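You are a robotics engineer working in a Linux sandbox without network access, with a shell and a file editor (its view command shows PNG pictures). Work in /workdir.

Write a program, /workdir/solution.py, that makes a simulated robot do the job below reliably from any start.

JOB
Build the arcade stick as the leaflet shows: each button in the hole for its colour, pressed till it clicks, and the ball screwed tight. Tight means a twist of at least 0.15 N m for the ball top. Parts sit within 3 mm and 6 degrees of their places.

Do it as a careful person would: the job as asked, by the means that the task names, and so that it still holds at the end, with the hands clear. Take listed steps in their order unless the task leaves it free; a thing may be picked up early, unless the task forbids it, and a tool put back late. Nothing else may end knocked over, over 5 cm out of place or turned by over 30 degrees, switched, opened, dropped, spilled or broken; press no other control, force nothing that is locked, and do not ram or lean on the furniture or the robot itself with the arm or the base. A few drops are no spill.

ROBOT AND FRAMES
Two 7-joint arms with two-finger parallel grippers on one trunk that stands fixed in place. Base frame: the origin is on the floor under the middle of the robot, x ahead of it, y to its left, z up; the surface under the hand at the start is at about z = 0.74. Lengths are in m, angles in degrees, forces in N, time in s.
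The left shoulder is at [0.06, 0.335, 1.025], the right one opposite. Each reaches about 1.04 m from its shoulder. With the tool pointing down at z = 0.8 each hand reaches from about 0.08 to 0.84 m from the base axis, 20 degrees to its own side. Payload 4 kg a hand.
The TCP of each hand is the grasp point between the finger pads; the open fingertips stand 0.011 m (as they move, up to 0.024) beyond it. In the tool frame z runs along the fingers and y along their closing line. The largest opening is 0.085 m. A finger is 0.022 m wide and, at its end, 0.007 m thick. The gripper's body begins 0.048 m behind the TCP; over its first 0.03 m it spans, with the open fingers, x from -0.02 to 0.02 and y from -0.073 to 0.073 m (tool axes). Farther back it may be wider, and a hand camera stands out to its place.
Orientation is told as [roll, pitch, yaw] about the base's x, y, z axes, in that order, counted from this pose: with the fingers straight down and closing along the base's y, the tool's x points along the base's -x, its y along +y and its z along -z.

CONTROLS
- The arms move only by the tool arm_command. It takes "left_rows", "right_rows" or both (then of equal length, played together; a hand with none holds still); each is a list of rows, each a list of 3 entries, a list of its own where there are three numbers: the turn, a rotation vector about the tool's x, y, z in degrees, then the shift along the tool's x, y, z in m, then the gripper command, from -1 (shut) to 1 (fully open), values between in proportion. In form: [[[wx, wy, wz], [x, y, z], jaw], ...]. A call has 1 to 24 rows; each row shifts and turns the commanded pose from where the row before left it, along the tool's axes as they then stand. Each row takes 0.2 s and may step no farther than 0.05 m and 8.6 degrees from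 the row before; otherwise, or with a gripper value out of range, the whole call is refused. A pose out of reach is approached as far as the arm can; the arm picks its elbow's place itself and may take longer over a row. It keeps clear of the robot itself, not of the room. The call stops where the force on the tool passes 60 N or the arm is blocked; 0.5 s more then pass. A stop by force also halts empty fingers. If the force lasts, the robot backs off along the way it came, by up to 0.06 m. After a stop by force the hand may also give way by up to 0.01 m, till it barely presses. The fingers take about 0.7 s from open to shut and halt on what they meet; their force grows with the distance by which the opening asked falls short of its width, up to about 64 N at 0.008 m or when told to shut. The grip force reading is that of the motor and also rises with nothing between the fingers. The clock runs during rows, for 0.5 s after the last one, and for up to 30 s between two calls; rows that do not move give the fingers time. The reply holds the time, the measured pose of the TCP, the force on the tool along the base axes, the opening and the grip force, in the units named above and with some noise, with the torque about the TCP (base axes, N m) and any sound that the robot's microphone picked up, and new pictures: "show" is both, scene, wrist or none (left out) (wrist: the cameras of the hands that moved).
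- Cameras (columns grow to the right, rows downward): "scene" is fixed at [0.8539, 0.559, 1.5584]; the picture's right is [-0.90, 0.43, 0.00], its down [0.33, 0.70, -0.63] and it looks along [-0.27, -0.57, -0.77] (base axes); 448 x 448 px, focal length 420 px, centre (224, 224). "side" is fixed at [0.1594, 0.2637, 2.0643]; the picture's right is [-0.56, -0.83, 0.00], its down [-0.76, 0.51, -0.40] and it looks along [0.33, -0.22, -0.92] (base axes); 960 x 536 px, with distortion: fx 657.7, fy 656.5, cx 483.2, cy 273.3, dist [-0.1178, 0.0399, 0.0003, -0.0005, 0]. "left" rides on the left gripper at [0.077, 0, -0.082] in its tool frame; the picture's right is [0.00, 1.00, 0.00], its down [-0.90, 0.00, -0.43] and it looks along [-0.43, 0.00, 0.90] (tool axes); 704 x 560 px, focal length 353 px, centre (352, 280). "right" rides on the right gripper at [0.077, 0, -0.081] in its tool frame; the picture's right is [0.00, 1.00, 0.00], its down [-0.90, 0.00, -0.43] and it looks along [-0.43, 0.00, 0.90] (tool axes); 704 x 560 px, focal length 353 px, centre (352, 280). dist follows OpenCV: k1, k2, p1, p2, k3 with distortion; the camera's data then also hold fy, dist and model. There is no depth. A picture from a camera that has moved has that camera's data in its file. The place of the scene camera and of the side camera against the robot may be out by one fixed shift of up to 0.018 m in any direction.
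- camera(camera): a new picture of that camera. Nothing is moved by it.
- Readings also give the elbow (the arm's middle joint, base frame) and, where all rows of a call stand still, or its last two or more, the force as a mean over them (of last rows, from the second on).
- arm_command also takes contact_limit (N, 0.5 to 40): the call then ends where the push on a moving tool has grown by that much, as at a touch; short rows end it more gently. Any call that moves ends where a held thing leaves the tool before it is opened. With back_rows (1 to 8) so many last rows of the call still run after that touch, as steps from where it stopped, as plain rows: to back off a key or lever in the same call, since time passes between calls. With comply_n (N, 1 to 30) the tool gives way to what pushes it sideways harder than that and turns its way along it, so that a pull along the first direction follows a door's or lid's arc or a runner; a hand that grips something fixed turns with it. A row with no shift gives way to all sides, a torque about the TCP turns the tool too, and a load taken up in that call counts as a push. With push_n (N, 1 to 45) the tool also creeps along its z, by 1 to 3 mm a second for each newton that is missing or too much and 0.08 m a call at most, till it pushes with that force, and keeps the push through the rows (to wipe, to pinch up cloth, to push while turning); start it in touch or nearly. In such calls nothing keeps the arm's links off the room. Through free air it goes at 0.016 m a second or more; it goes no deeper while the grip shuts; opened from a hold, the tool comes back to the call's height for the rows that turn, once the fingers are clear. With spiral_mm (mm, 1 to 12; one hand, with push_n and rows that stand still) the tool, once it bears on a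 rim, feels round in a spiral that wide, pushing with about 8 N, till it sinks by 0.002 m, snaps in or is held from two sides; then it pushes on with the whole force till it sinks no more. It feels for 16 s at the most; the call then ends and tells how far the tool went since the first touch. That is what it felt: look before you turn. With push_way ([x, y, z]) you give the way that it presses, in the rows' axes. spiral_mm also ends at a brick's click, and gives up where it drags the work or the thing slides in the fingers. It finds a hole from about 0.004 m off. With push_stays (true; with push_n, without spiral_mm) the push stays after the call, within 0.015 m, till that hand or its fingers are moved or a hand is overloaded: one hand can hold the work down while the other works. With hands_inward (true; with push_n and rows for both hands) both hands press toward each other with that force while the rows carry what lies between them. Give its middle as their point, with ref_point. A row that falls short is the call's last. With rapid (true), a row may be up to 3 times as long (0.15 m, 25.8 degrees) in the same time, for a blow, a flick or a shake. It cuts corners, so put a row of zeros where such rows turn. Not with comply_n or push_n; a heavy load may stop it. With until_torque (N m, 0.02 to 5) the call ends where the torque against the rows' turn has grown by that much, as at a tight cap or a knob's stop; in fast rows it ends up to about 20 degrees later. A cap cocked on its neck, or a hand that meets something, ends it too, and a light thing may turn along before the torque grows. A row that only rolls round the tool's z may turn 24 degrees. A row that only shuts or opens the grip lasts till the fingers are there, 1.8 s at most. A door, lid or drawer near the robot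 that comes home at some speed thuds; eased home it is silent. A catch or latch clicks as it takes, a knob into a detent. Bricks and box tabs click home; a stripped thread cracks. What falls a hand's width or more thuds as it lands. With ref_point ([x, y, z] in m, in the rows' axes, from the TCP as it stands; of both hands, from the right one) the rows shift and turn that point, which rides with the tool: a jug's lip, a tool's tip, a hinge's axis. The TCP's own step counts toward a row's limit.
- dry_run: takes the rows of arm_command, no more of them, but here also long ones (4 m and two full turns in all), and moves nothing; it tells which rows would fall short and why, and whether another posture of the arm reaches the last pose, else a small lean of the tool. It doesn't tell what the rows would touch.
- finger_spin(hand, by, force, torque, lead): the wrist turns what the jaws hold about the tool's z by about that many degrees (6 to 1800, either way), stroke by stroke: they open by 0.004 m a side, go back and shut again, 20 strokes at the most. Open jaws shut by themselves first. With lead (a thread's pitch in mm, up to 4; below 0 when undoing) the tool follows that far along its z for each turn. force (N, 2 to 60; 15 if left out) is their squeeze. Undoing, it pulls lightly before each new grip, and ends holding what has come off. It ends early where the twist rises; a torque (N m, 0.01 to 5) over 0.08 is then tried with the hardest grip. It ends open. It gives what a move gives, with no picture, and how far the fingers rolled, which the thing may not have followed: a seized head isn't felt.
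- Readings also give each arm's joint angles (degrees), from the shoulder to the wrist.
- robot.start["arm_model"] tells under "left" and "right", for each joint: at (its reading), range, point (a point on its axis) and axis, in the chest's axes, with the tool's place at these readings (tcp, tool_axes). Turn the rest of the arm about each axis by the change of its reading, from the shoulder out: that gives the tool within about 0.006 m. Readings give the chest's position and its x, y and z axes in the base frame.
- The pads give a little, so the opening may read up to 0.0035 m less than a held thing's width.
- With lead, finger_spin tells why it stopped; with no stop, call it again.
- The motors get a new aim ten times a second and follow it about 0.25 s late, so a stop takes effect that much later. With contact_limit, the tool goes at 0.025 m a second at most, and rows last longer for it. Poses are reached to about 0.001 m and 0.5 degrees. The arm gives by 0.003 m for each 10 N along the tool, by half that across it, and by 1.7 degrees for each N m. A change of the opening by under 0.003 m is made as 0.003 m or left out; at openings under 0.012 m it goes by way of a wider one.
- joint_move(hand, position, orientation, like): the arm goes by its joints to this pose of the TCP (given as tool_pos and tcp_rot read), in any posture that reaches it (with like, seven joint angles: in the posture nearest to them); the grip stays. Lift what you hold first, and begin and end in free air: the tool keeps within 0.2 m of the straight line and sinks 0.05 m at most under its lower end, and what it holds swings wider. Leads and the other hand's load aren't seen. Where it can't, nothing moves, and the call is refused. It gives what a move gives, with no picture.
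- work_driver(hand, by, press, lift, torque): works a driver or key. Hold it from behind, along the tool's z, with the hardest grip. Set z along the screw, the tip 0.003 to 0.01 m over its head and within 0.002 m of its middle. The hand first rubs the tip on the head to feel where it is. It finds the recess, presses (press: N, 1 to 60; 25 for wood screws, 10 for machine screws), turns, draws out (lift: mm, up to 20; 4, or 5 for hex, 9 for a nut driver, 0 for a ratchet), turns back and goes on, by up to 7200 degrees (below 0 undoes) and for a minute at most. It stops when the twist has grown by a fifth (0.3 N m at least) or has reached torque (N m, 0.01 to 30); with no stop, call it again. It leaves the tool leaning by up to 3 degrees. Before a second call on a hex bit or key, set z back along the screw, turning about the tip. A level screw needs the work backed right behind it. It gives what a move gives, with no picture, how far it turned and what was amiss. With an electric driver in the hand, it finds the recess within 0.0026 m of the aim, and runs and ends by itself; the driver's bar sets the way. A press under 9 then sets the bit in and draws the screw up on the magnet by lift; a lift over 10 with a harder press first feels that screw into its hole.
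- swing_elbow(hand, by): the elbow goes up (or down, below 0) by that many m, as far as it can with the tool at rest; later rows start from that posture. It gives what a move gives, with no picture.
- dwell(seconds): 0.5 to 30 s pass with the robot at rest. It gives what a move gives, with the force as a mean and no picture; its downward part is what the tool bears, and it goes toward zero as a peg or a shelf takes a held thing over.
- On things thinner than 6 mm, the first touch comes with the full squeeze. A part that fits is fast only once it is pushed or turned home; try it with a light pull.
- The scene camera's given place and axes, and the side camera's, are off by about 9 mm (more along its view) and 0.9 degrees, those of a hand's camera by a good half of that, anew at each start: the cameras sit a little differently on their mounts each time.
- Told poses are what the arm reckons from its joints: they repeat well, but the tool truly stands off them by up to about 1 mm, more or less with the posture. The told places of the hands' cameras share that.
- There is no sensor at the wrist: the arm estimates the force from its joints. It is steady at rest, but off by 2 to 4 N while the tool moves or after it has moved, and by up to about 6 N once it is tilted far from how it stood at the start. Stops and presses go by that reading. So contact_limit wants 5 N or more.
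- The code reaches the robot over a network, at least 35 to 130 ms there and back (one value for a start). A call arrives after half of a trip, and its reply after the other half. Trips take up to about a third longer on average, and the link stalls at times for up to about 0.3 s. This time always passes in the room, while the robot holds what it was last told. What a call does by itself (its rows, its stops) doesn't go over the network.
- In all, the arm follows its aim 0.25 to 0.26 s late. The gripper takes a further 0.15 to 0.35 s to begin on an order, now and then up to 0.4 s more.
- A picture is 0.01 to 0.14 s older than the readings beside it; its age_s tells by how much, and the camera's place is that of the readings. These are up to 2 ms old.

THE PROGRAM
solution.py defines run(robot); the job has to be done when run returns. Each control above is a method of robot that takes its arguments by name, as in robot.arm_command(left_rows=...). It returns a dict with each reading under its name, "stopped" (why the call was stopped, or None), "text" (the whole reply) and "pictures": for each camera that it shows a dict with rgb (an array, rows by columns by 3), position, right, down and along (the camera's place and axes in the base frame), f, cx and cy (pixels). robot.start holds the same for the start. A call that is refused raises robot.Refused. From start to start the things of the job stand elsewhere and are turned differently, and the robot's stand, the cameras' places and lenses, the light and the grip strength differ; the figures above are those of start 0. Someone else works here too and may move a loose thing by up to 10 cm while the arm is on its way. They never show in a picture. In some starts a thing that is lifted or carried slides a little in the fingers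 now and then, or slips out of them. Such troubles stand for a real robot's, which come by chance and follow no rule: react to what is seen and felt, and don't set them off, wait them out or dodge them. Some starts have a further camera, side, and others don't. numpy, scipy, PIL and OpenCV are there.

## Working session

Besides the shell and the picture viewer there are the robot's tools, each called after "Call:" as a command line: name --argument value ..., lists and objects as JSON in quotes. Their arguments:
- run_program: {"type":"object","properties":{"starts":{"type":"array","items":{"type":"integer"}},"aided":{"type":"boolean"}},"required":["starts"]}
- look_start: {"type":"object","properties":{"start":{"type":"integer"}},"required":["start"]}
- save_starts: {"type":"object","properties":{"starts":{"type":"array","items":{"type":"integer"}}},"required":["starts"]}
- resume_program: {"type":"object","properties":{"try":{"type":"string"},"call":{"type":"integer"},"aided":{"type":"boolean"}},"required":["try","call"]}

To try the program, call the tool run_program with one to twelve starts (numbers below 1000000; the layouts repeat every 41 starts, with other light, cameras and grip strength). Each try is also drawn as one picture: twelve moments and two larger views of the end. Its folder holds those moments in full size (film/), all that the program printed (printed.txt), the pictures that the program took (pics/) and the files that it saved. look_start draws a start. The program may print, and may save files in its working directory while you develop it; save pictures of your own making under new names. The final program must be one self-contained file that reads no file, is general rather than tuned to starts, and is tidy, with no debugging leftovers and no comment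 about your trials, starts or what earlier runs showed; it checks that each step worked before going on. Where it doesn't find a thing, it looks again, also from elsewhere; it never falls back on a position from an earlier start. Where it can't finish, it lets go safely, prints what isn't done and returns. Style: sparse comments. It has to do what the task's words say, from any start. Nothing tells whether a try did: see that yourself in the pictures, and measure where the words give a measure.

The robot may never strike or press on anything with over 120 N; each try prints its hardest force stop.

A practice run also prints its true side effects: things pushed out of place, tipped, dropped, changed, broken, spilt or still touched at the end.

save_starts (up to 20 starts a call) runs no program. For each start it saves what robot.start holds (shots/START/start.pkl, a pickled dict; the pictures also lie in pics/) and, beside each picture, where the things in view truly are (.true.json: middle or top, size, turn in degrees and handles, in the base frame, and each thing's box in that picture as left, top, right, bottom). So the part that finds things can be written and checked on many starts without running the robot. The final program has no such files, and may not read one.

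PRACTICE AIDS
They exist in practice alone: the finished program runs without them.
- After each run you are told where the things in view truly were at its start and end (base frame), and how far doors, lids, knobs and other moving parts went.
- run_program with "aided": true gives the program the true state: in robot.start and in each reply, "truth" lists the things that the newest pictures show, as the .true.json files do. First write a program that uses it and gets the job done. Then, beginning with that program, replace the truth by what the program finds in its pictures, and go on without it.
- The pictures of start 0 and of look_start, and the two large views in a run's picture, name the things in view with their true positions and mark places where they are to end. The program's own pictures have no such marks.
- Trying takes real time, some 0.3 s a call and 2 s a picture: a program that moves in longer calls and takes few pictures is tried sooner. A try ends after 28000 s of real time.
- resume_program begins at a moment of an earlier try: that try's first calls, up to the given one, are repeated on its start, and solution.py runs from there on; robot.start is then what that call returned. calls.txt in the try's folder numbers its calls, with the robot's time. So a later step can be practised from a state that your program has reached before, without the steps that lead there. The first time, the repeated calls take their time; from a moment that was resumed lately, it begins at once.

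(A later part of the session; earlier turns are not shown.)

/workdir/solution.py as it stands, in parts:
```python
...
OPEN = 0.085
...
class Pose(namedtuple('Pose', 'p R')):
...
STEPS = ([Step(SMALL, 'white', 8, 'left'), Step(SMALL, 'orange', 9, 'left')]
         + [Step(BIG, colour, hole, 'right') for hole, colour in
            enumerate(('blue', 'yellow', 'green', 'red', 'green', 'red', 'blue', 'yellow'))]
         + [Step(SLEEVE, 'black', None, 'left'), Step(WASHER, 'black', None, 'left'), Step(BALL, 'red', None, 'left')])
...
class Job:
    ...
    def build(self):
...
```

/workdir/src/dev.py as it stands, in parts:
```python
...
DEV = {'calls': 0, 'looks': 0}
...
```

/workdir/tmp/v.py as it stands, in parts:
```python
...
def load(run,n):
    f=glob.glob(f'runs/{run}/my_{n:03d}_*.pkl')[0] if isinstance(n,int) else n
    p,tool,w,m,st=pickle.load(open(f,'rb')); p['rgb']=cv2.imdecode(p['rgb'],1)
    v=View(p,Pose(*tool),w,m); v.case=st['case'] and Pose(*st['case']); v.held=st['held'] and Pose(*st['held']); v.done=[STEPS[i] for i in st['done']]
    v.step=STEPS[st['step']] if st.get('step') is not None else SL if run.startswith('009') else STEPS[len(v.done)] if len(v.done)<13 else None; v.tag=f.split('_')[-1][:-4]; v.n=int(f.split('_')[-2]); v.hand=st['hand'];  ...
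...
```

```bash
cd /workdir && cat src/d_job.py src/dev.py; cat tmp/v.py
```

```text
Step = namedtuple('Step', 'kind colour hole hand')
STEPS = ([Step(SMALL, 'white', 8, 'left'), Step(SMALL, 'orange', 9, 'left')]
         + [Step(BIG, colour, hole, 'right') for hole, colour in
            enumerate(('blue', 'yellow', 'green', 'red', 'green', 'red', 'blue', 'yellow'))]
         + [Step(SLEEVE, 'black', None, 'left'), Step(WASHER, 'black', None, 'left'), Step(BALL, 'red', None, 'left')])

# Height of a part's foot over the panel once it is in place.
SEATS = {BIG: -0.0174, SMALL: -0.0174, SLEEVE: 0.0, WASHER: 0.0, BALL: 0.027}
POST = Kind('shaft', ((4.5, 0, 1000 * SHAFT_HEIGHT, 0, 0),), [], 0, 0)

Plan = namedtuple('Plan', 'cost part tilt pick_yaw place_yaw')


class Job:
    def __init__(self, robot):
        self.robot = robot
        self.arms = {name: Arm(robot, name) for name in ('left', 'right')}
        self.case = None
        self.done = []
        self.held = None

    def seat(self, step, above=0.0):
        place = SHAFT if step.hole is None else HOLES[step.hole]
        return self.case.at(place) + UP * (SEATS[step.kind] + step.kind.foot + above)

    def fitted(self):
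        return [(POST, Pose(self.case.at(SHAFT), np.eye(3)))] + [
            (step.kind, Pose(self.seat(step), np.eye(3))) for step in self.done]

    # Looking

    def find_case(self, arm):
        for x, y in ((0.65, 0.05), (0.62, -0.05), (0.62, 0.15), (0.75, 0.05), (0.52, 0.05)):
            arm.travel(arm.vantage(np.array([x, y, PANEL_Z]), 0.25, 35))
            view = arm.look('case')
            case, share = fit_case(view, search_case(view), [step.hole for step in self.done], view.hidden())
            note('case', case.p, heading(case.R[:, 0]), share)  #DEV
            if share > 0.55:
                self.case = levelled(case)
                return
        raise Trouble('the case was not found')

    def calibrate(self, arm):
        for _ in range(3):
            views = []
            for x, y, height, twist in ((0, 0.05, 0.2, 20), (-0.05, 0, 0.14, 75), (0, 0, 0.15, 135), (0, -0.05, 0.13, 25)):
                arm.travel(arm.vantage(self.case.p + (x, y, 0), height, twist))
                views.append(arm.look('calib'))
            mount, case, share = calibrate(views, self.case)
            if share > 0.75:
                offset = Pose(finger_offset(views), np.eye(3))
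                arm.mount, arm.offset, arm.aim, self.case = mount, offset, arm.aim.then(offset), case
                note('calib', case.p, heading(case.R[:, 0]), share, mount[:3] * 1000, np.degrees(mount[3:]), offset.p * 1000, DEV['fingers'])  #DEV
                return
            self.find_case(arm)
        raise Trouble('the panel could not be measured')

    def track_case(self, view, parts=()):
        hidden = view.hidden(self.fitted() + list(parts))
        case, share = fit_case(view, self.case, [step.hole for step in self.done], hidden)
        note('  track', (case.p - self.case.p) * 1000, share)  #DEV
        if share < 0.5:
            raise Trouble('the case is not where it was')
        self.case = case

    def loose_parts(self, view, hand):
        wanted = {(step.kind, step.colour) for step in STEPS if step.hand == hand and step not in self.done}
        found = []
        for kind, colour in wanted:
            level = TRAY_Z + kind.foot + (0.012 if kind is WASHER else 0)
            found += spot(view, kind, colour, level, self.case)
        parts = []
        for part in sorted(found, key=lambda part: -part.score):
            if all(norm(part.pose.p[:2] - other.pose.p[:2]) > 0.022 for other in parts):
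                parts.append(part)
        return parts

    # Planning

    def room(self, step, tool):
        """How far the tool can go down from this pose, with room to let go."""
        points = tool.at(np.vstack([gripper_points(step.kind.width + extra) for extra in (0, 0.004)]))
        sideways, upward = gaps(points, [(k, p) for k, p in self.fitted() if step.hole is not None or k in (BIG, SMALL)], self.case)
        return upward[sideways < 0.001].min(initial=1.0) - 0.001

    def plan(self, arm, step, part, others):
        kind, seat = step.kind, self.seat(step)
        fingers = gripper_points(kind.width + SPARE)
        plans = []
        for tilt in range(0, 41, 4):
            picks, places = [], []
            for k, yaw in enumerate(arm.yaws(part.pose.p)):
                tool = gripping(kind, part.pose.p, yaw, tilt)
                if arm.reaches(at_carry_height(tool)):
                    clear = np.maximum(*gaps(tool.at(fingers), others + self.fitted(), self.case)).min()
                    picks.append((3000 * max(0, 0.004 - clear) + 0.05 * k, yaw))
            for k, yaw in enumerate(arm.yaws(seat)):
                tool = gripping(kind, seat, yaw, tilt)
                if arm.reaches(at_carry_height(tool)):
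                    short = -self.room(step, tool) if step.hole is not None else 0
                    places.append((80000 * max(0, short - 0.006) ** 2 + 0.05 * k, yaw))
            if picks and places:
                plans.append(Plan(min(picks)[0] + min(places)[0] + 0.12 * tilt, part, tilt, min(picks)[1], min(places)[1]))
        return plans

    # Handling

    def fetch(self, arm, step):
        kind = step.kind
        arm.opening = OPEN
        for dx, dy, height in ((0, 0, 0.19), (0.05, 0.05, 0.15), (-0.05, -0.05, 0.15), (0, 0.08, 0.25)):
            arm.travel(arm.vantage(np.array([0.66 + dx, arm.side * (0.3 + dy) + 0.03, TRAY_Z]), height))
            parts = self.loose_parts(arm.look('survey'), arm.name)
            note('  seen', ' '.join('%s/%s(%.3f,%.3f)%.2f' % (p.kind.name[:3], p.colour[:3], *p.pose.p[:2], p.score) for p in parts))  #DEV
            plans = [plan for part in parts if (part.kind, part.colour) == step[:2]
                     for plan in self.plan(arm, step, part, [(p.kind, p.pose) for p in parts if p is not part])]
            if plans:
                break
        else:
            raise Trouble('it was not found within reach')
        plan = min(plans, key=lambda plan: plan.cost)
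        point = plan.part.pose.p
        note('  plan', plan.cost, plan.tilt, plan.pick_yaw, plan.place_yaw)  #DEV
        arm.opening = kind.width + SPARE
        arm.travel(at_carry_height(gripping(kind, point, plan.pick_yaw, plan.tilt)))
        near = [part for part in spot(arm.look('pre'), kind, step.colour, point[2], self.case)
                if norm(part.pose.p - point) < 0.008]
        if not near:
            raise Trouble('it is no longer where it was')
        note('  near', (near[0].pose.p - point) * 1000, near[0].score)  #DEV
        part = Pose(near[0].pose.p, attitude(plan.pick_yaw))
        tool = gripping(kind, part.p, plan.pick_yaw, plan.tilt)
        arm.move(tool.shifted(UP * 0.03), step=0.025)
        if not arm.lower(tool, 0.005, 8):
            raise Trouble('the fingers met something')
        arm.grip(kind.width - SQUEEZE)
        note('  grip', arm.width, arm.reading('gripper_force'), arm.reading('wrist_force'))  #DEV
        self.held, self.source = arm.pose.inverse().then(part), tool
        self.check_hold(arm, kind)
        arm.move(arm.aim.shifted(UP * 0.024), step=0.008)
        arm.rise(CARRY_Z)
        self.check_hold(arm, kind)
        return plan

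    def check_hold(self, arm, kind):
        if abs(arm.width - kind.width) > 0.0035:
            self.held = None
            raise Trouble('it is not between the fingers')

    def measure_held(self, view, kind, floor=-1.0):
        hidden = view.hidden(fingers=False)
        sigma = spread((0.15, 0.3, 2), (0.2, 2 if kind is not BALL else 0.01, 0.01))
        part, share = fit_part(view, kind, view.tool.then(self.held), sigma, (4, 2, 1.5), hidden, floor)
        change = view.tool.then(self.held).inverse().then(part)
        note('  held', change.p * 1000, Rotation.from_matrix(change.R).as_rotvec(degrees=True)[:2], share)  #DEV
        self.held = view.tool.inverse().then(part)
        return part

    def holding(self, step, yaw, foot):
        """The tool's pose that has the held part upright over its place, its foot this high over the panel."""
        return Pose(self.seat(step, foot - SEATS[step.kind]), attitude(yaw)).then(self.held.inverse())

    def insert(self, arm, step, yaw):
        kind = step.kind
        rim = SHAFT_HEIGHT if step.hole is None else 0.0
        arm.move(at_carry_height(self.holding(step, yaw, rim)))
        self.check_hold(arm, kind)
        view = arm.look('high')
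        self.track_case(view, [(kind, self.measure_held(view, kind))])
        for _ in range(4):
            arm.move(self.holding(step, yaw, rim + 0.008), step=0.015)
            view = arm.look('low')
            self.track_case(view, [(kind, self.measure_held(view, kind))])
            errors = []  #DEV
            for height in (0.005, 0.003, 0.0012):
                arm.move(self.holding(step, yaw, rim + height))
                errors.append((arm.pose.then(self.held).at(-kind.foot * UP) - self.seat(step, rim + height - SEATS[kind] - kind.foot)) * 1000)  #DEV
            lowest = max(rim - self.room(step, self.holding(step, yaw, rim)), SEATS[kind] + 0.002)
            free = arm.lower(self.holding(step, yaw, lowest), 0.003, 7)
            if not free and kind is not BALL:
                arm.feel_down(8, 5)
            view = arm.look('in')
            self.check_hold(arm, kind)
            part = self.measure_held(view, kind, self.case.p[2] if step.hole is not None else -1)
            foot = part.at(kind.stack[0, 0] * ring(12) - kind.foot * UP)[:, 2].max() - self.case.p[2]
            note('  err', *errors); note('  in', free, 'lowest', lowest * 1000, 'foot', foot * 1000, (part.p - self.seat(step)) * 1000, arm.reading('wrist_force'))  #DEV
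            if kind is BALL or foot < (-0.0025 if step.hole is not None else 0.02):
                return
        raise Trouble('it did not go in')

    def release(self, arm, kind):
        arm.grip(kind.width + 0.004)
        self.held = None
        arm.move(arm.aim.shifted(UP * 0.03), step=0.01)

    def press(self, arm, step):
        cap = self.seat(step) + UP * step.kind.top
        yaw = arm.yaws(cap)[0]
        for tilt in range(0, 41, 4):
            R = attitude(yaw, tilt) @ DOWNWARD
            corner = np.array([0.009 if tilt else 0, 0, tip_reach(0)])
            tool = Pose(cap - R @ corner, R)
            if arm.reaches(tool.shifted(UP * 0.045)):
                break
        arm.opening = 0.0
        arm.move(tool.shifted(UP * 0.04))
        view = arm.look('placed')
        self.track_case(view, [(step.kind, Pose(self.seat(step), R @ DOWNWARD))])
        part, share = fit_part(view, step.kind, Pose(self.seat(step), np.eye(3)), spread((0.5, 0.5, 3), (3, 3, 0.01)),
                               (8, 4, 2, 1.5), view.hidden(), self.case.p[2] + 0.0005)
        note('  placed', (part.p - self.seat(step)) * 1000, lean(part.R[:, 2]), share, arm.sounds)  #DEV
        arm.move(tool.shifted(UP * 0.015), step=0.015)
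        arm.lower(tool.shifted(-UP * 0.004), 0.003, 6)
        rest = arm.force
        log = []  #DEV
        touch = arm.pose  #DEV
        for _ in range(12):
            push = arm.force - rest
            if any('snap' in sound for sound in arm.sounds) or push[2] > 48:
                break
            arm.attempt(arm.aim.shifted(push * (0.0002, 0.0002, 0) - UP * 0.005), step=0.003)
            log.append((arm.force - rest).round().astype(int).tolist() + [round(float(arm.pose.p[2] - tool.p[2]) * 1000, 1)])  #DEV
        note('  press', tilt, (touch.p - tool.p) * 1000, log, arm.sounds)  #DEV
        arm.move(tool.shifted(UP * 0.04), step=0.01)

    def screw(self, arm, step):
        """Turns the ball about the shaft stroke by stroke; the tool leans only as far as the reach needs."""
        centre = self.seat(step, 0.002)
        bearing = arm.bearing(centre)

        def around(turns):
            return [Pose(centre - R @ (0, 0, tip_reach(BALL.width) - 0.008), R) for R in turns]

        for tilt in range(0, 41, 4):
            half = 52.5 if tilt < 10 else 37.5
            stroke = [attitude(bearing + yaw, tilt) @ attitude(arm.side * (half + 22)) @ DOWNWARD
                      for yaw in np.arange(half, -half - 1, -7.5)]
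            if all(arm.reaches(pose) for pose in around(stroke)):
                break
        note('  strokes', len(stroke), tilt)  #DEV
        self.held = None
        arm.grip(BALL.width + SPARE)
        halts = 0
        for _ in range(40):
            arm.move(*around(arm.turns_to(stroke[0])))
            arm.grip(0.0)
            start = arm.pose
            free = arm.attempt(*[pose.shifted(-0.001 * UP) for pose in around(stroke[1:])], until_torque=0.3)
            turned = abs(heading(arm.pose.then(start.inverse()).R[:, 0]))
            note('  stroke', free, turned, arm.reading('wrist_torque'), arm.force, arm.reading('gripper_force'), (pivot(start, arm.pose, centre[2]) - centre) * 1000, arm.sounds)  #DEV
            if free:
                centre = (centre + pivot(start, arm.pose, centre[2])) / 2
            arm.grip(BALL.width + SPARE)
            halts = halts + 1 if turned < 20 else 0
            if halts == 2:
                return
        raise Trouble('the ball did not come tight')

    def build(self):
        left, right = self.arms['left'], self.arms['right']
        right.park()
        STEPS[:] = dev_steps(STEPS)  #DEV
        self.find_case(left)
        self.calibrate(left)
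        active, measured = left, [left]
        for step in STEPS:
            arm = self.arms[step.hand]
            if arm is not active:
                active.park()
                active = arm
            if arm not in measured:
                self.calibrate(arm)
                measured.append(arm)
            for _ in range(3):
                try:
                    note('STEP', step.kind.name, step.colour, step.hole, 't', arm.reply['clock'], 'call', DEV['calls'])  #DEV
                    DEV['step'] = step  #DEV
                    plan = self.fetch(arm, step)
                    arm.sounds.clear()
                    self.insert(arm, step, plan.place_yaw)
                    if step.kind is BALL:
                        self.screw(arm, step)
                    else:
                        self.release(arm, step.kind)
                    if step.hole is not None:
                        self.press(arm, step)
                    self.done.append(step)
                    break
                except Trouble as trouble:
                    note('TROUBLE', trouble)  #DEV
                    arm.rise(CARRY_Z)
                    if self.held is not None:
                        arm.move(at_carry_height(self.source))
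                        arm.lower(self.source, 0.005, 6)
                        self.release(arm, step.kind)
                    self.find_case(arm)
            else:
                print('Not done:', step.kind.name, step.colour, step.hole)
        active.park()


def run(robot):
    job = Job(robot)
    DEV['job'] = job  #DEV
    try:
        job.build()
    except Trouble as trouble:
        print('Not done:', trouble)
import pickle
DEV = {'calls': 0, 'looks': 0}
np.set_printoptions(precision=2, suppress=True, linewidth=200)
def note(*a):
    with open('my_log.txt', 'a') as f:
        print(*[('%.2f' % x if isinstance(x, float) else np.array2string(x, precision=4 if abs(x).max() < 1.2 and x.size == 3 and x[2] > 0.7 else 2, floatmode='fixed') if isinstance(x, np.ndarray) else x) for x in a], file=f)
def dev_reply(arm):
    DEV['calls'] += 1
    r = arm.reply
    with open('my_calls.txt', 'a') as f:
        extra = [l[:400] for l in r['text'].split('\n') if not l.startswith(('clock', 'left_', 'right_', 'chest', 'truth', 'left joints', 'right joints'))]
        print(DEV['calls'], r['clock'], arm.name[0], arm.reading('tool_pos'), arm.reading('tcp_rot'), 'e', (arm.pose.p - arm.aim.p) * 1000, 'F', arm.reading('wrist_force'), arm.reading('wrist_torque'), 'w', arm.width, arm.reading('gripper_force'), arm.reading('joint angles'), arm.reading('elbow'), extra, file=f)
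def dev_look(arm, picture, tag):
    DEV['calls'] += 1; DEV['looks'] += 1
    job = DEV.get('job')
    p = dict(picture); p['rgb'] = cv2.imencode('.png', np.ascontiguousarray(picture['rgb']))[1]
    state = dict(case=job.case and tuple(job.case), held=job.held and tuple(job.held), done=[DEV['steps'].index(s) for s in job.done], step=DEV.get('step') and DEV['steps'].index(DEV['step']), hand=arm.name, call=DEV['calls'])
    pickle.dump((p, tuple(arm.pose), arm.width, arm.mount, state), open('my_%03d_%s.pkl' % (DEV['looks'], tag), 'wb'))
    note(' look', DEV['looks'], tag)


def dev_steps(steps):
    DEV['steps'] = list(steps)
    return steps[:]
import pickle,sys,time,json,glob
DEV={}
exec(open('/workdir/src/a_core.py').read()); exec(open('/workdir/src/b_view.py').read())
np.set_printoptions(precision=2,suppress=True,linewidth=170)
def tool_of(l,h): return Pose(np.array(l[h+'_tool_pos']),Rotation.from_euler('xyz',l[h+'_tcp_rot'],degrees=True).as_matrix()@DOWNWARD)
def old(run,name,h,mount=np.zeros(6)):
    p,l,t=pickle.load(open(f'runs/{run}/my_{name}.pkl','rb'))
    v=View(p,tool_of(l,h),l[h+'_width'],mount); v.truth=t; return v
def shot(s,h):
    l=pickle.load(open(f'shots/{s}/start.pkl','rb')); v=View(l['pictures'][h],tool_of(l,h),l[h+'_width'],np.zeros(6))
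    v.truth=json.load(open(f'shots/{s}/pics/000_{h}.true.json'))['things']; return v
def draw(v,items,box=None,s=3,gamma=0.8):
    box=box or (0,0,704,560)
    im=cv2.resize((255*(v.rgb[box[1]:box[3],box[0]:box[2]]/255)**gamma).astype(np.uint8),None,fx=s,fy=s,interpolation=cv2.INTER_CUBIC)
    for pose,X in items:
        for p in v.project(pose.at(X)): cv2.circle(im,(int((p[0]-box[0]+.5)*s*16),int((p[1]-box[1]+.5)*s*16)),14,(255,0,255),-1,cv2.LINE_AA,4)
    return cv2.rotate(im,cv2.ROTATE_180)
def sheet(ims,nc,name='tmp/a.png'):
    while len(ims)%nc: ims.append(np.zeros_like(ims[0]))
    cv2.imwrite(name,np.vstack([np.hstack(ims[i:i+nc]) for i in range(0,len(ims),nc)])[:,:,::-1])
exec(open('/workdir/src/c_arm.py').read()); exec(open('/workdir/src/d_job.py').read())
SL=STEPS[10]
def note(*a): print(*a)
def load(run,n):
    f=glob.glob(f'runs/{run}/my_{n:03d}_*.pkl')[0] if isinstance(n,int) else n
    p,tool,w,m,st=pickle.load(open(f,'rb')); p['rgb']=cv2.imdecode(p['rgb'],1)
    v=View(p,Pose(*tool),w,m); v.case=st['case'] and Pose(*st['case']); v.held=st['held'] and Pose(*st['held']); v.done=[STEPS[i] for i in st['done']]
    v.step=STEPS[st['step']] if st.get('step') is not None else SL if run.startswith('009') else STEPS[len(v.done)] if len(v.done)<13 else None; v.tag=f.split('_')[-1][:-4]; v.n=int(f.split('_')[-2]); v.hand=st['hand']; v.call=st['call']; v.run=run; return v
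def views(run,*tags): return [load(run,f) for f in sorted(glob.glob(f'runs/{run}/my_[0-9]*.pkl')) if f.split('_')[-1][:-4] in tags]
def around(v,p,r=75):
    u=np.clip(v.project(p).round().astype(int),r,(704-r,560-r)); return (u[0]-r,u[1]-r,u[0]+r,u[1]+r)
```

```bash
cd /workdir; ls runs | tr '\n' ' '; ls runs/014_start5 | grep -v pkl; cat runs/014_start5/my_log.txt | tail -70
```

```text
003_start0 004_start0 004_start12 004_start2 004_start8 005_start0 006_start0 007_start21 007_start3 007_start7 008_start0 008_start7 009_start11 009_start3 010_start11 010_start3 011_start11 011_start3 012_start3 013_start11 013_start3 014_start1 014_start2 014_start4 014_start5 014_start6 014_start8 calls.txt
film
film.png
my_calls.txt
my_log.txt
pics
printed.txt
solution.py
  near [ 0.22 -0.29 -0.00] 1.66
  grip 0.03 24.20 [-0.8, -0.5, 2.1]
 look 71 high
  held [-0.14 -0.02 -0.11] [-0.01  0.09] 0.89
  track [-0.07 -0.20 -0.05] 0.96
 look 72 low
  held [-0.05 -0.18 -0.01] [-0.02  0.26] 0.90
  track [-0.05 -0.39 -0.02] 0.95
 look 73 in
  held [-0.00  0.21  0.21] [ 0.02 -0.82] 0.86
  err [-0.43 -0.82 -0.27] [-0.03 -0.12 -0.07] [ 0.07 -0.32 -0.77]
  in True lowest -9.46 foot -9.19 [0.52 0.43 8.34] [-1.4, 0.0, 2.2]
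 look 74 placed
  track [ 0.07  0.61 -0.42] 1.00
  placed [-0.11 -0.35  2.26] 0.33 0.98 []
  press 0 [0.7185 0.2759 1.1405] [[-1, -1, 6, 1.0], [-2, -1, 12, 1.0], [-4, -3, 18, 0.9], [-5, -4, 23, -0.2]] [' snap']
STEP sleeve black None t 129.30 call 415
 look 75 survey
  seen dus/bla(0.666,0.399)1.91 sle/bla(0.662,0.459)1.87 bal/red(0.623,0.315)1.37
  plan 0.00 0 31.62 6.33
 look 76 pre
  near [ 1.07 -0.02  0.00] 1.60
  grip 0.01 25.90 [1.0, -0.5, 0.2]
 look 77 high
  held [-0.02 -0.14 -0.42] [0.01 1.21] 0.61
  track [-2.80  1.32  0.39] 1.00
 look 78 low
  held [-0.01  0.04  0.01] [0.01 0.50] 0.58
  track [-0.27 -0.09  0.20] 1.00
 look 79 in
  held [-0.00  0.03 -0.09] [-0.08 -0.68] 0.59
  err [-0.59  0.02  0.21] [-0.65 -0.09 -0.19] [-0.55 -0.29 -0.49]
  in True lowest 2.00 foot 2.13 [0.17 0.18 2.12] [3.7, -0.1, 1.2]
STEP dust washer black None t 516.00 call 440
 look 80 survey
  seen dus/bla(0.666,0.398)1.89 bal/red(0.622,0.316)1.37
  plan 0.00 0 25.97 6.37
 look 81 pre
  near [ 0.91  0.31 -0.00] 1.88
  grip 0.04 21.10 [-0.5, 0.1, -0.4]
 look 82 high
  held [-0.02  0.22 -0.59] [0.03 0.18] 0.79
  track [ 0.19 -0.02  0.20] 1.00
 look 83 low
  held [ 0.01 -0.17  0.32] [0.01 0.62] 0.83
  track [ 0.35  0.03 -0.17] 1.00
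 look 84 in
  held [-0.01  0.21 -0.45] [ 0.01 -0.70] 0.61
  err [ 0.01 -0.34  0.40] [ 0.07  0.06 -0.09] [-0.03 -0.11 -0.39]
  in True lowest 4.28 foot 4.22 [-0.06 -0.03  4.25] [0.4, -0.4, 1.4]
STEP ball top red None t 544.70 call 466
 look 85 survey
  seen bal/red(0.624,0.316)1.33
  plan 0.00 0 18.10 6.38
 look 86 pre
  near [ 0.42  0.22 -0.01] 1.56
  grip 0.03 18.50 [1.0, -0.8, -0.2]
 look 87 high
  held [ 0.12 -0.08 -0.18] [-0.00  0.00] 0.73
  track [-0.47 -0.12  0.12] 1.00
 look 88 low
  held [ 0.12  0.02 -0.18] [0.00 0.00] 0.68
  track [ 0.10  0.17 -0.13] 1.00
 look 89 in
  held [-0.06  0.16 -1.36] [-0.00  0.00] 0.59
  err [-0.26 -0.56 -0.24] [-0.56 -0.16 -0.14] [-0.20 -0.45  0.36]
  in False lowest 29.00 foot 34.00 [-0.19 -0.27  7.30] [0.9, -0.9, 1.6]
  strokes 15 0
  stroke False 15.20 [0.03, 0.08, 0.05] [0.1000 0.2000 1.1000] 38.60 [0.41 1.01 0.00] []
  stroke False 13.40 [-0.15, 0.14, 0.13] [0.30 0.90 3.20] 34.10 [-0.24  0.35  0.00] []
```

View /workdir/start0/pics/000_side.png

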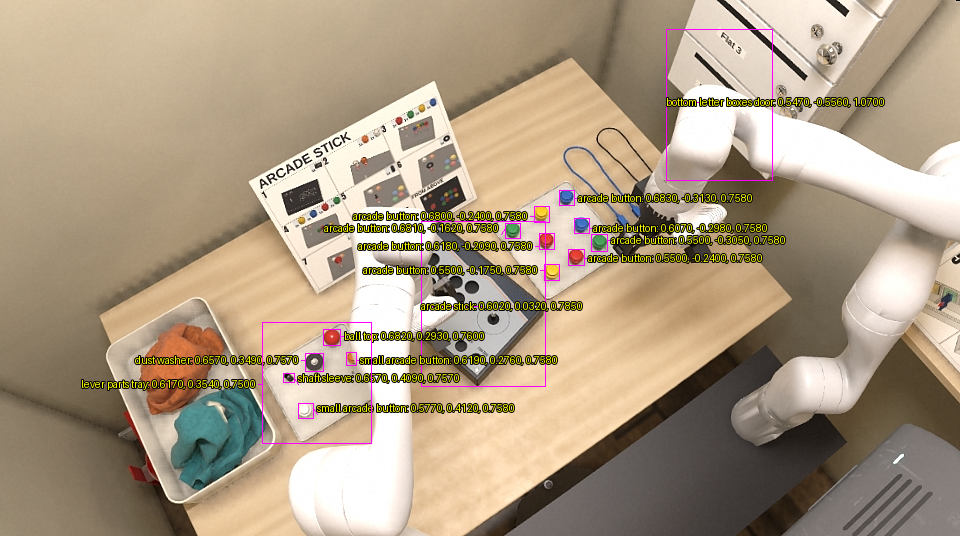

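```bash
cd /workdir && tail -28 runs/014_start5/my_calls.txt | cut -c1-420; tail -32 runs/014_start5/calls.txt | cut -c1-160; cat runs/014_start5/printed.txt | tail -20 | cut -c1-300
```

```text
469 548.8 l [0.6527, 0.3255, 0.9341] [0.2, 0.0, 24.6] e [ 0.38 -0.07  0.03] F [-0.2, -0.3, -0.2] [0.1, 0.0, 0.01] w 0.0851 0.1 [-8.9, 45.5, -20.6, 61.5, 15.2, 75.5, 145.7] [0.3539, 0.3819, 1.321] []
471 550.7 l [0.6251, 0.3156, 0.8832] [0.1, -0.2, 18.0] e [ 0.28 -0.26  0.12] F [0.5, -0.9, 0.0] [0.14, 0.15, 0.01] w 0.0428 0.0 [-10.1, 44.7, -22.1, 73.9, 17.2, 64.5, 148.5] [0.3479, 0.388, 1.3261] []
472 551.7 l [0.6251, 0.3156, 0.8831] [0.1, -0.2, 18.0] e [ 0.28 -0.26  0.02] F [0.7, -1.0, -0.1] [0.13, 0.18, 0.01] w 0.0428 0.0 [-10.1, 44.7, -22.1, 73.9, 17.2, 64.5, 148.5] [0.3491, 0.388, 1.326] []
474 553.6 l [0.6252, 0.3161, 0.8067] [0.1, 0.0, 18.0] e [-0.06 -0.04 -0.08] F [0.9, 0.2, 1.1] [0.0, 0.15, 0.18] w 0.0428 0.0 [-9.1, 50.2, -19.6, 78.1, 18.5, 54.9, 147.3] [0.3772, 0.3868, 1.2959] []
475 555.4 l [0.6249, 0.3158, 0.7767] [0.1, 0.0, 18.0] e [-0.36 -0.34 -0.08] F [1.0, -0.9, -0.2] [0.14, 0.2, 0.11] w 0.0428 0.1 [-8.8, 52.8, -19.0, 79.1, 19.5, 51.4, 146.6] [0.3889, 0.387, 1.2811] []
476 556.6 l [0.6248, 0.3158, 0.7767] [0.1, 0.0, 18.0] e [-0.46 -0.34 -0.08] F [1.0, -0.8, -0.2] [0.14, 0.21, 0.12] w 0.034 18.5 [-8.8, 52.8, -19.0, 79.1, 19.5, 51.4, 146.6] [0.3889, 0.387, 1.2811] []
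477 558.0 l [0.6245, 0.3161, 0.8006] [0.1, 0.0, 18.0] e [-0.76 -0.04 -0.18] F [1.9, -0.9, -0.8] [0.18, 0.34, -0.06] w 0.034 18.5 [-9.2, 50.7, -19.8, 78.4, 19.0, 54.2, 147.0] [0.379, 0.3881, 1.293] []
478 559.6 l [0.6251, 0.3158, 0.8834] [0.1, 0.0, 18.0] e [-0.16 -0.33  0.32] F [-0.1, -1.0, -0.1] [0.18, -0.02, -0.01] w 0.034 19.1 [-10.1, 44.8, -22.1, 73.6, 17.2, 64.8, 148.6] [0.3489, 0.388, 1.3249] []
479 561.0 l [0.6588, 0.19, 0.8826] [0.2, 0.1, 6.1] e [ 0.32  0.73 -0.5 ] F [1.5, -1.1, -0.3] [0.28, 0.23, 0.07] w 0.034 18.1 [3.3, 51.7, -23.0, 59.6, 18.9, 72.2, 149.8] [0.3881, 0.317, 1.288] []
480 562.0 l [0.6583, 0.189, 0.8826] [0.0, 0.2, 6.2] e [-0.18 -0.27 -0.5 ] F [0.8, -1.0, -0.1] [0.26, 0.2, 0.08] w 0.034 19.0 [3.3, 51.7, -23.1, 59.6, 18.8, 72.1, 149.8] [0.3881, 0.317, 1.288] []
482 562.9 l [0.6575, 0.1893, 0.8717] [0.0, 0.2, 6.2] e [-0.4   0.05 -0.25] F [0.9, -0.7, 0.4] [0.24, 0.2, 0.06] w 0.034 19.2 [3.2, 52.2, -23.0, 60.7, 19.0, 70.6, 149.5] [0.391, 0.3172, 1.2851] []
483 563.9 l [0.6577, 0.1892, 0.8722] [0.0, 0.2, 6.1] e [-0.2  -0.05  0.25] F [0.7, -0.7, 0.3] [0.23, 0.18, 0.08] w 0.034 18.7 [3.2, 52.2, -23.0, 60.7, 19.0, 70.6, 149.5] [0.391, 0.3172, 1.2851] []
485 564.9 l [0.6577, 0.1889, 0.8687] [0.0, 0.2, 6.2] e [-0.13 -0.44 -0.22] F [1.1, -0.8, 0.7] [0.24, 0.25, 0.11] w 0.034 18.4 [3.2, 52.4, -22.9, 60.9, 19.1, 70.2, 149.4] [0.3921, 0.3169, 1.2838] []
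486 565.7 l [0.6574, 0.1893, 0.8668] [0.0, 0.2, 6.2] e [-0.43 -0.04 -0.12] F [0.7, -0.8, 1.2] [0.22, 0.18, 0.18] w 0.034 18.4 [3.2, 52.5, -22.9, 61.1, 19.1, 70.0, 149.4] [0.392, 0.317, 1.2831] []
487 566.5 l [0.6577, 0.189, 0.8655] [0.0, 0.1, 6.2] e [-0.13 -0.34  0.37] F [1.3, -0.9, 1.4] [0.22, 0.26, 0.22] w 0.034 18.8 [3.2, 52.6, -22.9, 61.2, 19.2, 69.8, 149.4] [0.392, 0.317, 1.2831] []
488 567.9 l [0.6578, 0.1891, 0.8636] [0.0, 0.2, 6.2] e [-0.02 -0.26  6.68] F [0.7, -0.8, 2.0] [0.27, 0.23, 0.16] w 0.034 18.0 [3.2, 52.7, -22.9, 61.3, 19.3, 69.6, 149.3] [0.393, 0.3179, 1.282] ["stopped in row 3 (left hand): the force on the tool changed by as much as was asked; the commanded pose now lies on the row's line, as far along as the tool got"]
489 568.9 l [0.6578, 0.189, 0.8636] [0.0, 0.2, 6.1] e [-0.05 -0.38  0.  ] F [0.9, -0.9, 1.6] [0.28, 0.21, 0.18] w 0.034 18.9 [3.2, 52.7, -22.9, 61.3, 19.3, 69.5, 149.3] [0.393, 0.3169, 1.2822] []
491 570.2 l [0.6578, 0.1891, 0.8636] [0.0, 0.2, 6.2] e [-0.04 -0.17  0.  ] F [1.2, -1.1, 1.8] [0.31, 0.25, 0.17] w 0.0428 0.3 [3.2, 52.7, -22.9, 61.3, 19.3, 69.5, 149.3] [0.3931, 0.318, 1.2821] []
492 573.6 l [0.658, 0.1918, 0.8541] [0.1, -0.1, 113.5] e [ 0.33  0.21 -0.6 ] F [0.5, 0.3, 0.4] [0.07, 0.27, 0.02] w 0.0428 0.1 [13.3, 50.9, 0.8, 62.8, -0.7, 66.4, 54.1] [0.379, 0.2601, 1.2898] []
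493 575.2 l [0.6582, 0.1918, 0.855] [0.0, -0.1, 113.4] e [0.52 0.21 0.3 ] F [0.9, -0.3, 2.2] [0.09, 0.18, 0.01] w 0.0 37.7 [13.3, 50.8, 0.8, 62.8, -0.7, 66.4, 54.1] [0.3792, 0.2599, 1.291] []
494 576.6 l [0.6583, 0.1917, 0.855] [-0.1, 0.0, 98.2] e [0.24 0.19 1.3 ] F [0.1, 0.2, 1.1] [0.03, 0.08, 0.05] w 0.0 38.6 [11.6, 50.9, -2.9, 62.8, 2.5, 66.3, 67.3] [0.381, 0.2699, 1.2901] ['stopped in row 3 (left hand): the held thing left the tool; the commanded pose is now the measured one']
495 578.0 l [0.6582, 0.1918, 0.855] [0.0, 0.0, 98.2] e [-0.1  0.1  0. ] F [-0.1, -0.2, 0.2] [0.08, 0.04, 0.05] w 0.0437 0.0 [11.6, 50.9, -2.9, 62.8, 2.5, 66.3, 67.3] [0.381, 0.2699, 1.2901] []
496 579.0 l [0.6582, 0.1915, 0.8549] [0.0, 0.0, 113.3] e [ 0.5 -0.1  0.2] F [0.5, 0.0, 1.1] [0.06, 0.14, 0.03] w 0.0437 0.0 [13.1, 50.8, 0.4, 62.8, -0.3, 66.4, 54.0] [0.3789, 0.2609, 1.2901] []
497 580.6 l [0.6583, 0.1917, 0.855] [0.0, 0.0, 113.3] e [0.6 0.1 0.3] F [0.8, 0.3, 1.5] [0.08, 0.22, 0.05] w 0.0 37.7 [13.1, 50.8, 0.4, 62.8, -0.3, 66.4, 54.0] [0.3788, 0.2611, 1.2911] []
498 581.5 l [0.6585, 0.1914, 0.855] [-0.1, 0.0, 99.9] e [ 0.49 -0.1   1.3 ] F [0.3, 0.9, 3.2] [-0.15, 0.14, 0.13] w 0.0 34.1 [11.6, 50.9, -2.9, 62.8, 2.5, 66.3, 65.7] [0.381, 0.2691, 1.29] ['stopped in row 2 (left hand): the held thing left the tool; the commanded pose is now the measured one']
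499 582.9 l [0.6585, 0.1914, 0.8549] [-0.1, 0.0, 99.9] e [ 0.   0.  -0.1] F [0.7, 0.9, 0.8] [-0.14, 0.17, 0.14] w 0.0428 0.0 [11.6, 50.9, -2.9, 62.8, 2.5, 66.3, 65.6] [0.381, 0.2691, 1.29] []
500 584.1 l [0.6585, 0.1914, 0.8837] [-0.1, 0.0, 99.9] e [0.05 0.01 0.6 ] F [0.3, 0.4, -0.5] [0.03, 0.0, -0.09] w 0.0428 0.1 [11.6, 49.2, -3.0, 60.7, 2.5, 70.0, 65.6] [0.373, 0.2708, 1.3001] []
501 586.6 l [0.451, 0.34, 1.0004] [-0.1, -0.2, 29.9] e [-0.38  0.12  0.3 ] F [0.9, 0.1, 0.8] [0.16, 0.12, 0.06] w 0.0428 0.1 [-19.5, 15.4, -22.8, 98.6, 6.5, 67.0, 145.0] [0.161, 0.372, 1.4312] []
470 548.9 s camera
471 550.7 s arm_command
472 551.7 s arm_command
473 551.8 s camera
474 553.6 s arm_command
475 555.4 s arm_command
476 556.6 s arm_command
477 558.0 s arm_command
478 559.6 s arm_command
479 561.0 s arm_command
480 562.0 s arm_command
481 562.1 s camera
482 562.9 s arm_command
483 563.9 s arm_command
484 564.0 s camera
485 564.9 s arm_command
486 565.7 s arm_command
487 566.5 s arm_command
488 567.9 s arm_command
489 568.9 s arm_command
490 569.0 s camera
491 570.2 s arm_command
492 573.6 s arm_command
493 575.2 s arm_command
494 576.6 s arm_command
495 578.0 s arm_command
496 579.0 s arm_command
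497 580.6 s arm_command
498 581.5 s arm_command
499 582.9 s arm_command
500 584.1 s arm_command
501 586.6 s arm_command
```

```bash
cd /workdir && for s in 1 2 4 5 6 8; do echo start $s; grep -h "held" runs/014_start$s/my_log.txt | python -c "
import sys,re
for l in sys.stdin:
    v=[float(x) for x in re.findall(r'-?\d+\.\d+',l)]
    if max(map(abs,v[:3]))>1.0 or max(map(abs,v[3:5]))>2.5: print('  ',l.strip())
"; grep -A40 "STEP ball" runs/014_start$s/my_log.txt | grep -E "^  in |stroke" | awk '{ if ($1=="stroke") printf "%s:%d ", substr($2,1,1), $3; else print }'; echo; done; python - <<'E'
import pickle
l=pickle.load(open('/workdir/shots/0/start.pkl','rb'))
for h in ('left','right'):
    print([(j['at'],j['range']) for j in l['arm_model'][h]['joints']] if 'joints' in l['arm_model'][h] else l['arm_model'][h])
E
```

```text
start 1
   held [0.1140 0.4274 1.1378] [ 0.01 -0.36] 0.87
   held [ 0.0391 -0.3131  1.1095] [0.00 0.31] 0.84
   held [ 0.15 -0.93  1.39] [-0.01  0.48] 0.82
   held [-0.0271 -0.3348  1.0858] [-0.04  0.31] 0.85
   held [-0.01  0.02  1.22] [-0.01  0.26] 0.71
  in True lowest 29.00 foot 29.78 [ 0.69 -0.09  3.00] [1.6, -1.5, 3.0]
  strokes 15 0
T:105 T:105 T:105 T:105 T:105 T:105 T:105 T:105 T:105 T:105 T:105 T:104 T:105 F:90 F:3 F:3 
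start 2
   held [-0.14  0.07 -0.39] [-0.00 -3.25] 0.72
   held [-0.00 -0.39 -1.78] [0.03 0.21] 0.69
  in False lowest 29.00 foot 36.35 [ 0.27 -0.10  9.73] [-0.9, 0.6, -0.5]
  strokes 15 4
T:105 T:105 T:104 T:105 F:61 T:105 T:105 T:104 T:105 T:105 T:105 T:104 T:105 T:105 F:24 F:15 F:1 
start 4
   held [-0.03  0.14 -1.44] [-0.03 -0.53] 0.58
   held [ 0.03 -0.14  0.52] [0.01 2.57] 0.66
   held [ 0.01  0.09 -0.35] [-0.01  3.45] 0.42
   held [-0.04 -0.02 -0.67] [0.01 4.29] 0.56
   held [-0.05  0.11 -1.17] [-0.00  4.02] 0.42
   held [-0.09  0.24 -1.11] [-0.01 -1.71] 0.63
  in True lowest 29.00 foot 29.11 [0.63 0.31 2.19] [0.7, 1.7, 1.4]
  strokes 15 0
T:105 T:105 T:105 T:105 T:105 T:105 T:105 T:105 T:105 T:105 T:105 T:105 T:105 F:74 F:8 F:16 
start 5
   held [ 0.0924 -0.3753  1.0075] [-0.01  0.15] 0.84
   held [-0.06  0.16 -1.36] [-0.00  0.00] 0.59
  in False lowest 29.00 foot 34.00 [-0.19 -0.27  7.30] [0.9, -0.9, 1.6]
  strokes 15 0
F:15 F:13 
start 6
   held [-0.10  0.23 -1.41] [-0.05 -0.95] 0.61
   held [-0.05  0.60 -1.29] [-0.04 -1.17] 0.58
  in True lowest 29.00 foot 28.52 [1.27 0.17 2.11] [4.2, 1.9, -0.1]
  strokes 15 0
T:105 T:104 T:105 T:105 T:105 T:105 T:104 T:104 T:104 T:104 F:96 T:104 T:104 F:87 F:6 F:5 
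start 8
   held [-0.09 -0.55 -1.21] [-0.02 -1.54] 0.67
   held [0.0099 0.1550 1.1650] [-0.00 -0.14] 0.60
   held [-0.02  0.19 -1.10] [0.03 1.28] 0.47
  in False lowest 29.00 foot 30.25 [ 0.45 -0.25  3.25] [-0.7, -1.2, -0.3]
  strokes 15 8
T:105 T:105 T:105 T:105 T:105 T:105 T:105 T:104 T:105 T:105 T:105 T:105 T:105 F:82 F:15 F:1 
{'at': [-1.47, 31.01, -38.28, 75.02, 18.92, 80.29, 144.07], 'range': [[-175.0, 175.0], [-126.0, 126.0], [-175.0, 175.0], [2.0, 145.0], [-175.0, 175.0], [-117.0, 117.0], [-175.0, 175.0]], 'point': [[0.06, 0.33, -0.1284], [0.0599, 0.3354, 0.0], [0.1681, 0.3445, 0.1803], [0.2732, 0.3422, 0.3626], [0.4363, 0.2166, 0.3294], [0.5207, 0.1553, 0.3115], [0.5206, 0.1552, 0.1441]], 'axis': [[0.0, 0.0, -1.0], [-0.0257, 0.9997, 0.0], [0.5151, 0.0132, 0.857], [0.5106, 0.7984, -0.3192], [0.7982, -0.5781, -0.1692], [0.5866, 0.8099, 0.0004], [-0.0001, 0.0005, -1.0]], 'slides': [False, False, False, False, False, False, False], 'tcp': [0.5206, 0.1553, 0.002], 'tool_axes': [[-1.0, -0.0002, 0.0001], [-0.0002, 1.0, 0.0005], [-0.0001, 0.0005, -1.0]]}
{'at': [-38.04, 18.94, -75.43, 88.08, 18.53, 87.03, 142.35], 'range': [[-175.0, 175.0], [-126.0, 126.0], [-175.0, 175.0], [2.0, 145.0], [-175.0, 175.0], [-117.0, 117.0], [-175.0, 175.0]], 'point': [[0.06, -0.33, -0.1284], [0.0567, -0.3342, 0.0], [0.1065, -0.3813, 0.199], [0.1567, -0.4185, 0.4], [0.3182, -0.2868, 0.3916], [0.402, -0.2222, 0.3863], [0.4025, -0.2224, 0.2188]], 'axis': [[0.0, 0.0, 1.0], [0.6162, 0.7876, 0.0], [-0.2557, 0.2, -0.9459], [-0.566, 0.7622, 0.3141], [-0.7919, -0.6086, 0.0499], [-0.6095, 0.7928, -0.0034], [-0.0036, 0.0015, 1.0]], 'slides': [False, False, False, False, False, False, False], 'tcp': [0.403, -0.2226, 0.0768], 'tool_axes': [[-1.0, 0.0017, -0.0036], [0.0017, 1.0, -0.0015], [0.0036, -0.0015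, -1.0]]}
```

```bash
cd /workdir && cat > tmp/mkresume.py <<'E'
"""usage: mkresume.py RUN LOOK [first_step]  -> src/resume.py (state at that look); no args: none; '- N': start at step N"""
import sys,glob,pickle,re,numpy as np
if len(sys.argv)<2: st=None
elif sys.argv[1]=='-': st=dict(first=int(sys.argv[2]))
else:
    run,n=sys.argv[1],int(sys.argv[2]); arms={}
    for f in sorted(glob.glob(f'runs/{run}/my_[0-9]*.pkl')):
        k=int(f.split('_')[-2])
        if k>n: break
        p,tool,w,m,s=pickle.load(open(f,'rb')); last=s
        if m.any(): arms[s['hand']]=[m.tolist(),list(s.get('offset',[0,0,0]))]
    cal=[l for l in open(f'runs/{run}/my_log.txt') if l.startswith('calib')]
    for h,l in zip(('left','right'),cal):
        if h in arms and not any(arms[h][1]): arms[h][1]=[float(x)/1000 for x in re.findall(r'\[([^\]]*)\]',l)[-1].split()]
    st=dict(case=[x.tolist() for x in last['case']],arms=arms,done=len(last['done']),hand=last['hand'])
    print('look',n,'call',last['call'],'done',st['done'])
open('src/resume.py','w').write('RESUME = %r\n'%(st,))
E
python - <<'E'
import re
s=open('/workdir/src/dev.py').read()
s=s[:s.index('def dev_steps')]+'''def dev_resume(job):
    DEV['job'], DEV['steps'] = job, list(STEPS)
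    if RESUME and 'first' in RESUME:
        STEPS[:] = STEPS[RESUME['first']:]
    elif RESUME:
        job.case = Pose(*map(np.array, RESUME['case']))
        job.done = STEPS[:RESUME['done']]
        for name, (mount, offset) in RESUME['arms'].items():
            arm = job.arms[name]
            arm.mount, arm.offset = np.array(mount), Pose(np.array(offset), np.eye(3))
            arm.aim = arm.pose
            arm.opening = min(OPEN, arm.width)
'''
s=s.replace("hand=arm.name, call=DEV['calls'])","hand=arm.name, call=DEV['calls'], offset=arm.offset.p.tolist())")
open('/workdir/src/dev.py','w').write(s)
E
cat > build.sh <<'E'
#!/bin/bash
# ./build.sh [final]
cd /workdir
if [ "$1" = final ]; then cat src/[a-e]_*.py | grep -v '#DEV$' > solution.py
else cat src/a_*.py src/resume.py src/dev.py src/[b-e]_*.py > solution.py; fi
python -m py_compile solution.py && wc -l solution.py
E
python tmp/mkresume.py 014_start5 85; cat src/resume.py | cut -c1-600
grep -h -B1 -A0 "stopped in row" runs/014_start6/my_calls.txt | grep "stopped" | tail -5 | cut -c1-20,120-420; grep -h "stopped" runs/014_start2/my_calls.txt | tail -5 | cut -c1-20,100-420
```

```text
look 85 call 470 done 12
RESUME = {'case': [[0.675059454064814, 0.10306392749142732, 0.7952515957798821], [[0.06051853398277312, 0.9981666064251316, 0.0009658479754803966], [-0.9981627047276606, 0.06051537784450153, 0.003017272791333949], [0.0029532922876081527, -0.0011466743535188868, 0.9999949815887031]]], 'arms': {'left': [[0.0017861413652844156, 0.005100439871037284, -0.004437242642631804, 0.0007868893612315874, -0.0033836692909502367, -0.008511430296709983], [0.00115, 0.0008100000000000001, 0.0001]], 'right': [[0.004742865324253042, 0.002327218452086059, 0.004273283647523675, 0.018941445228512776, -0.008494210759
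397 448.0 r [0.5478, 41.1 [24.3, 53.1, -23.8, 68.1, 21.3, 62.8, 146.7] [0.368, -0.1981, 1.28] ["stopped in row 7 (right hand): the force on the tool changed by as much as was asked; the commanded pose now lies on the row's line, as far along as the tool got"]
524 650.0 l [0.5727,0.034 50.7 [0.2, 42.8, -23.4, 84.5, 18.9, 56.7, 134.9] [0.3439, 0.335, 1.3349] ['stopped in row 14 (left hand): the torque grew by the amount asked; the commanded pose is now the measured one']
536 682.3 l [0.5723,.034 51.0 [0.4, 42.8, -22.9, 84.3, 18.4, 56.8, 127.1] [0.344, 0.3341, 1.3347] ['stopped in row 14 (left hand): the torque grew by the amount asked; the commanded pose is now the measured one']
540 688.4 l [0.5717, 0.0335 50.1 [12.7, 40.1, -1.7, 85.2, 1.5, 54.8, 59.1] [0.3261, 0.276, 1.347] ['stopped in row 3 (left hand): the torque grew by the amount asked; the commanded pose is now the measured one']
544 692.4 l [0.5715, 0.0345 50.8 [12.6, 40.2, -1.7, 85.1, 1.3, 54.9, 57.4] [0.326, 0.2761, 1.346] ['stopped in row 3 (left hand): the torque grew by the amount asked; the commanded pose is now the measured one']
479 533.1 l [0.7345,.29, -0.13, -0.13] w 0.0338 27.4 [17.9, 67.0, -14.1, 27.3, 14.7, 82.9, 156.1] [0.4302, 0.2172, 1.1912] ["stopped in row 3 (left hand): the force on the tool changed by as much as was asked; the commanded pose now lies on the row's line, as far along as the tool got"]
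501 583.5 l [0.7337,.35, -0.38, -0.15] w 0.0346 48.3 [16.9, 65.9, -12.4, 31.2, 11.0, 79.2, 111.1] [0.4289, 0.224, 1.198] ['stopped in row 9 (left hand): the torque grew by the amount asked; the commanded pose is now the measured one']
541 680.5 l [0.7336,0.01, -0.47, -0.41] w 0.0346 49.1 [19.2, 66.8, -8.2, 28.6, 9.5, 81.4, 74.3] [0.4269, 0.2079, 1.1911] ['stopped in row 5 (left hand): the torque grew by the amount asked; the commanded pose is now the measured one']
545 685.6 l [0.7339,0.17, -0.13, -0.3] w 0.0334 48.4 [19.8, 67.1, -6.7, 27.7, 8.7, 82.1, 65.8] [0.4261, 0.2042, 1.189] ['stopped in row 3 (left hand): the torque grew by the amount asked; the commanded pose is now the measured one']
549 690.2 l [0.7341,[-0.34, -0.23, -0.3] w 0.035 49.3 [20.8, 68.1, -4.3, 25.3, 7.4, 84.0, 51.3] [0.4269, 0.197, 1.1821] ['stopped in row 2 (left hand): the torque grew by the amount asked; the commanded pose is now the measured one']
```

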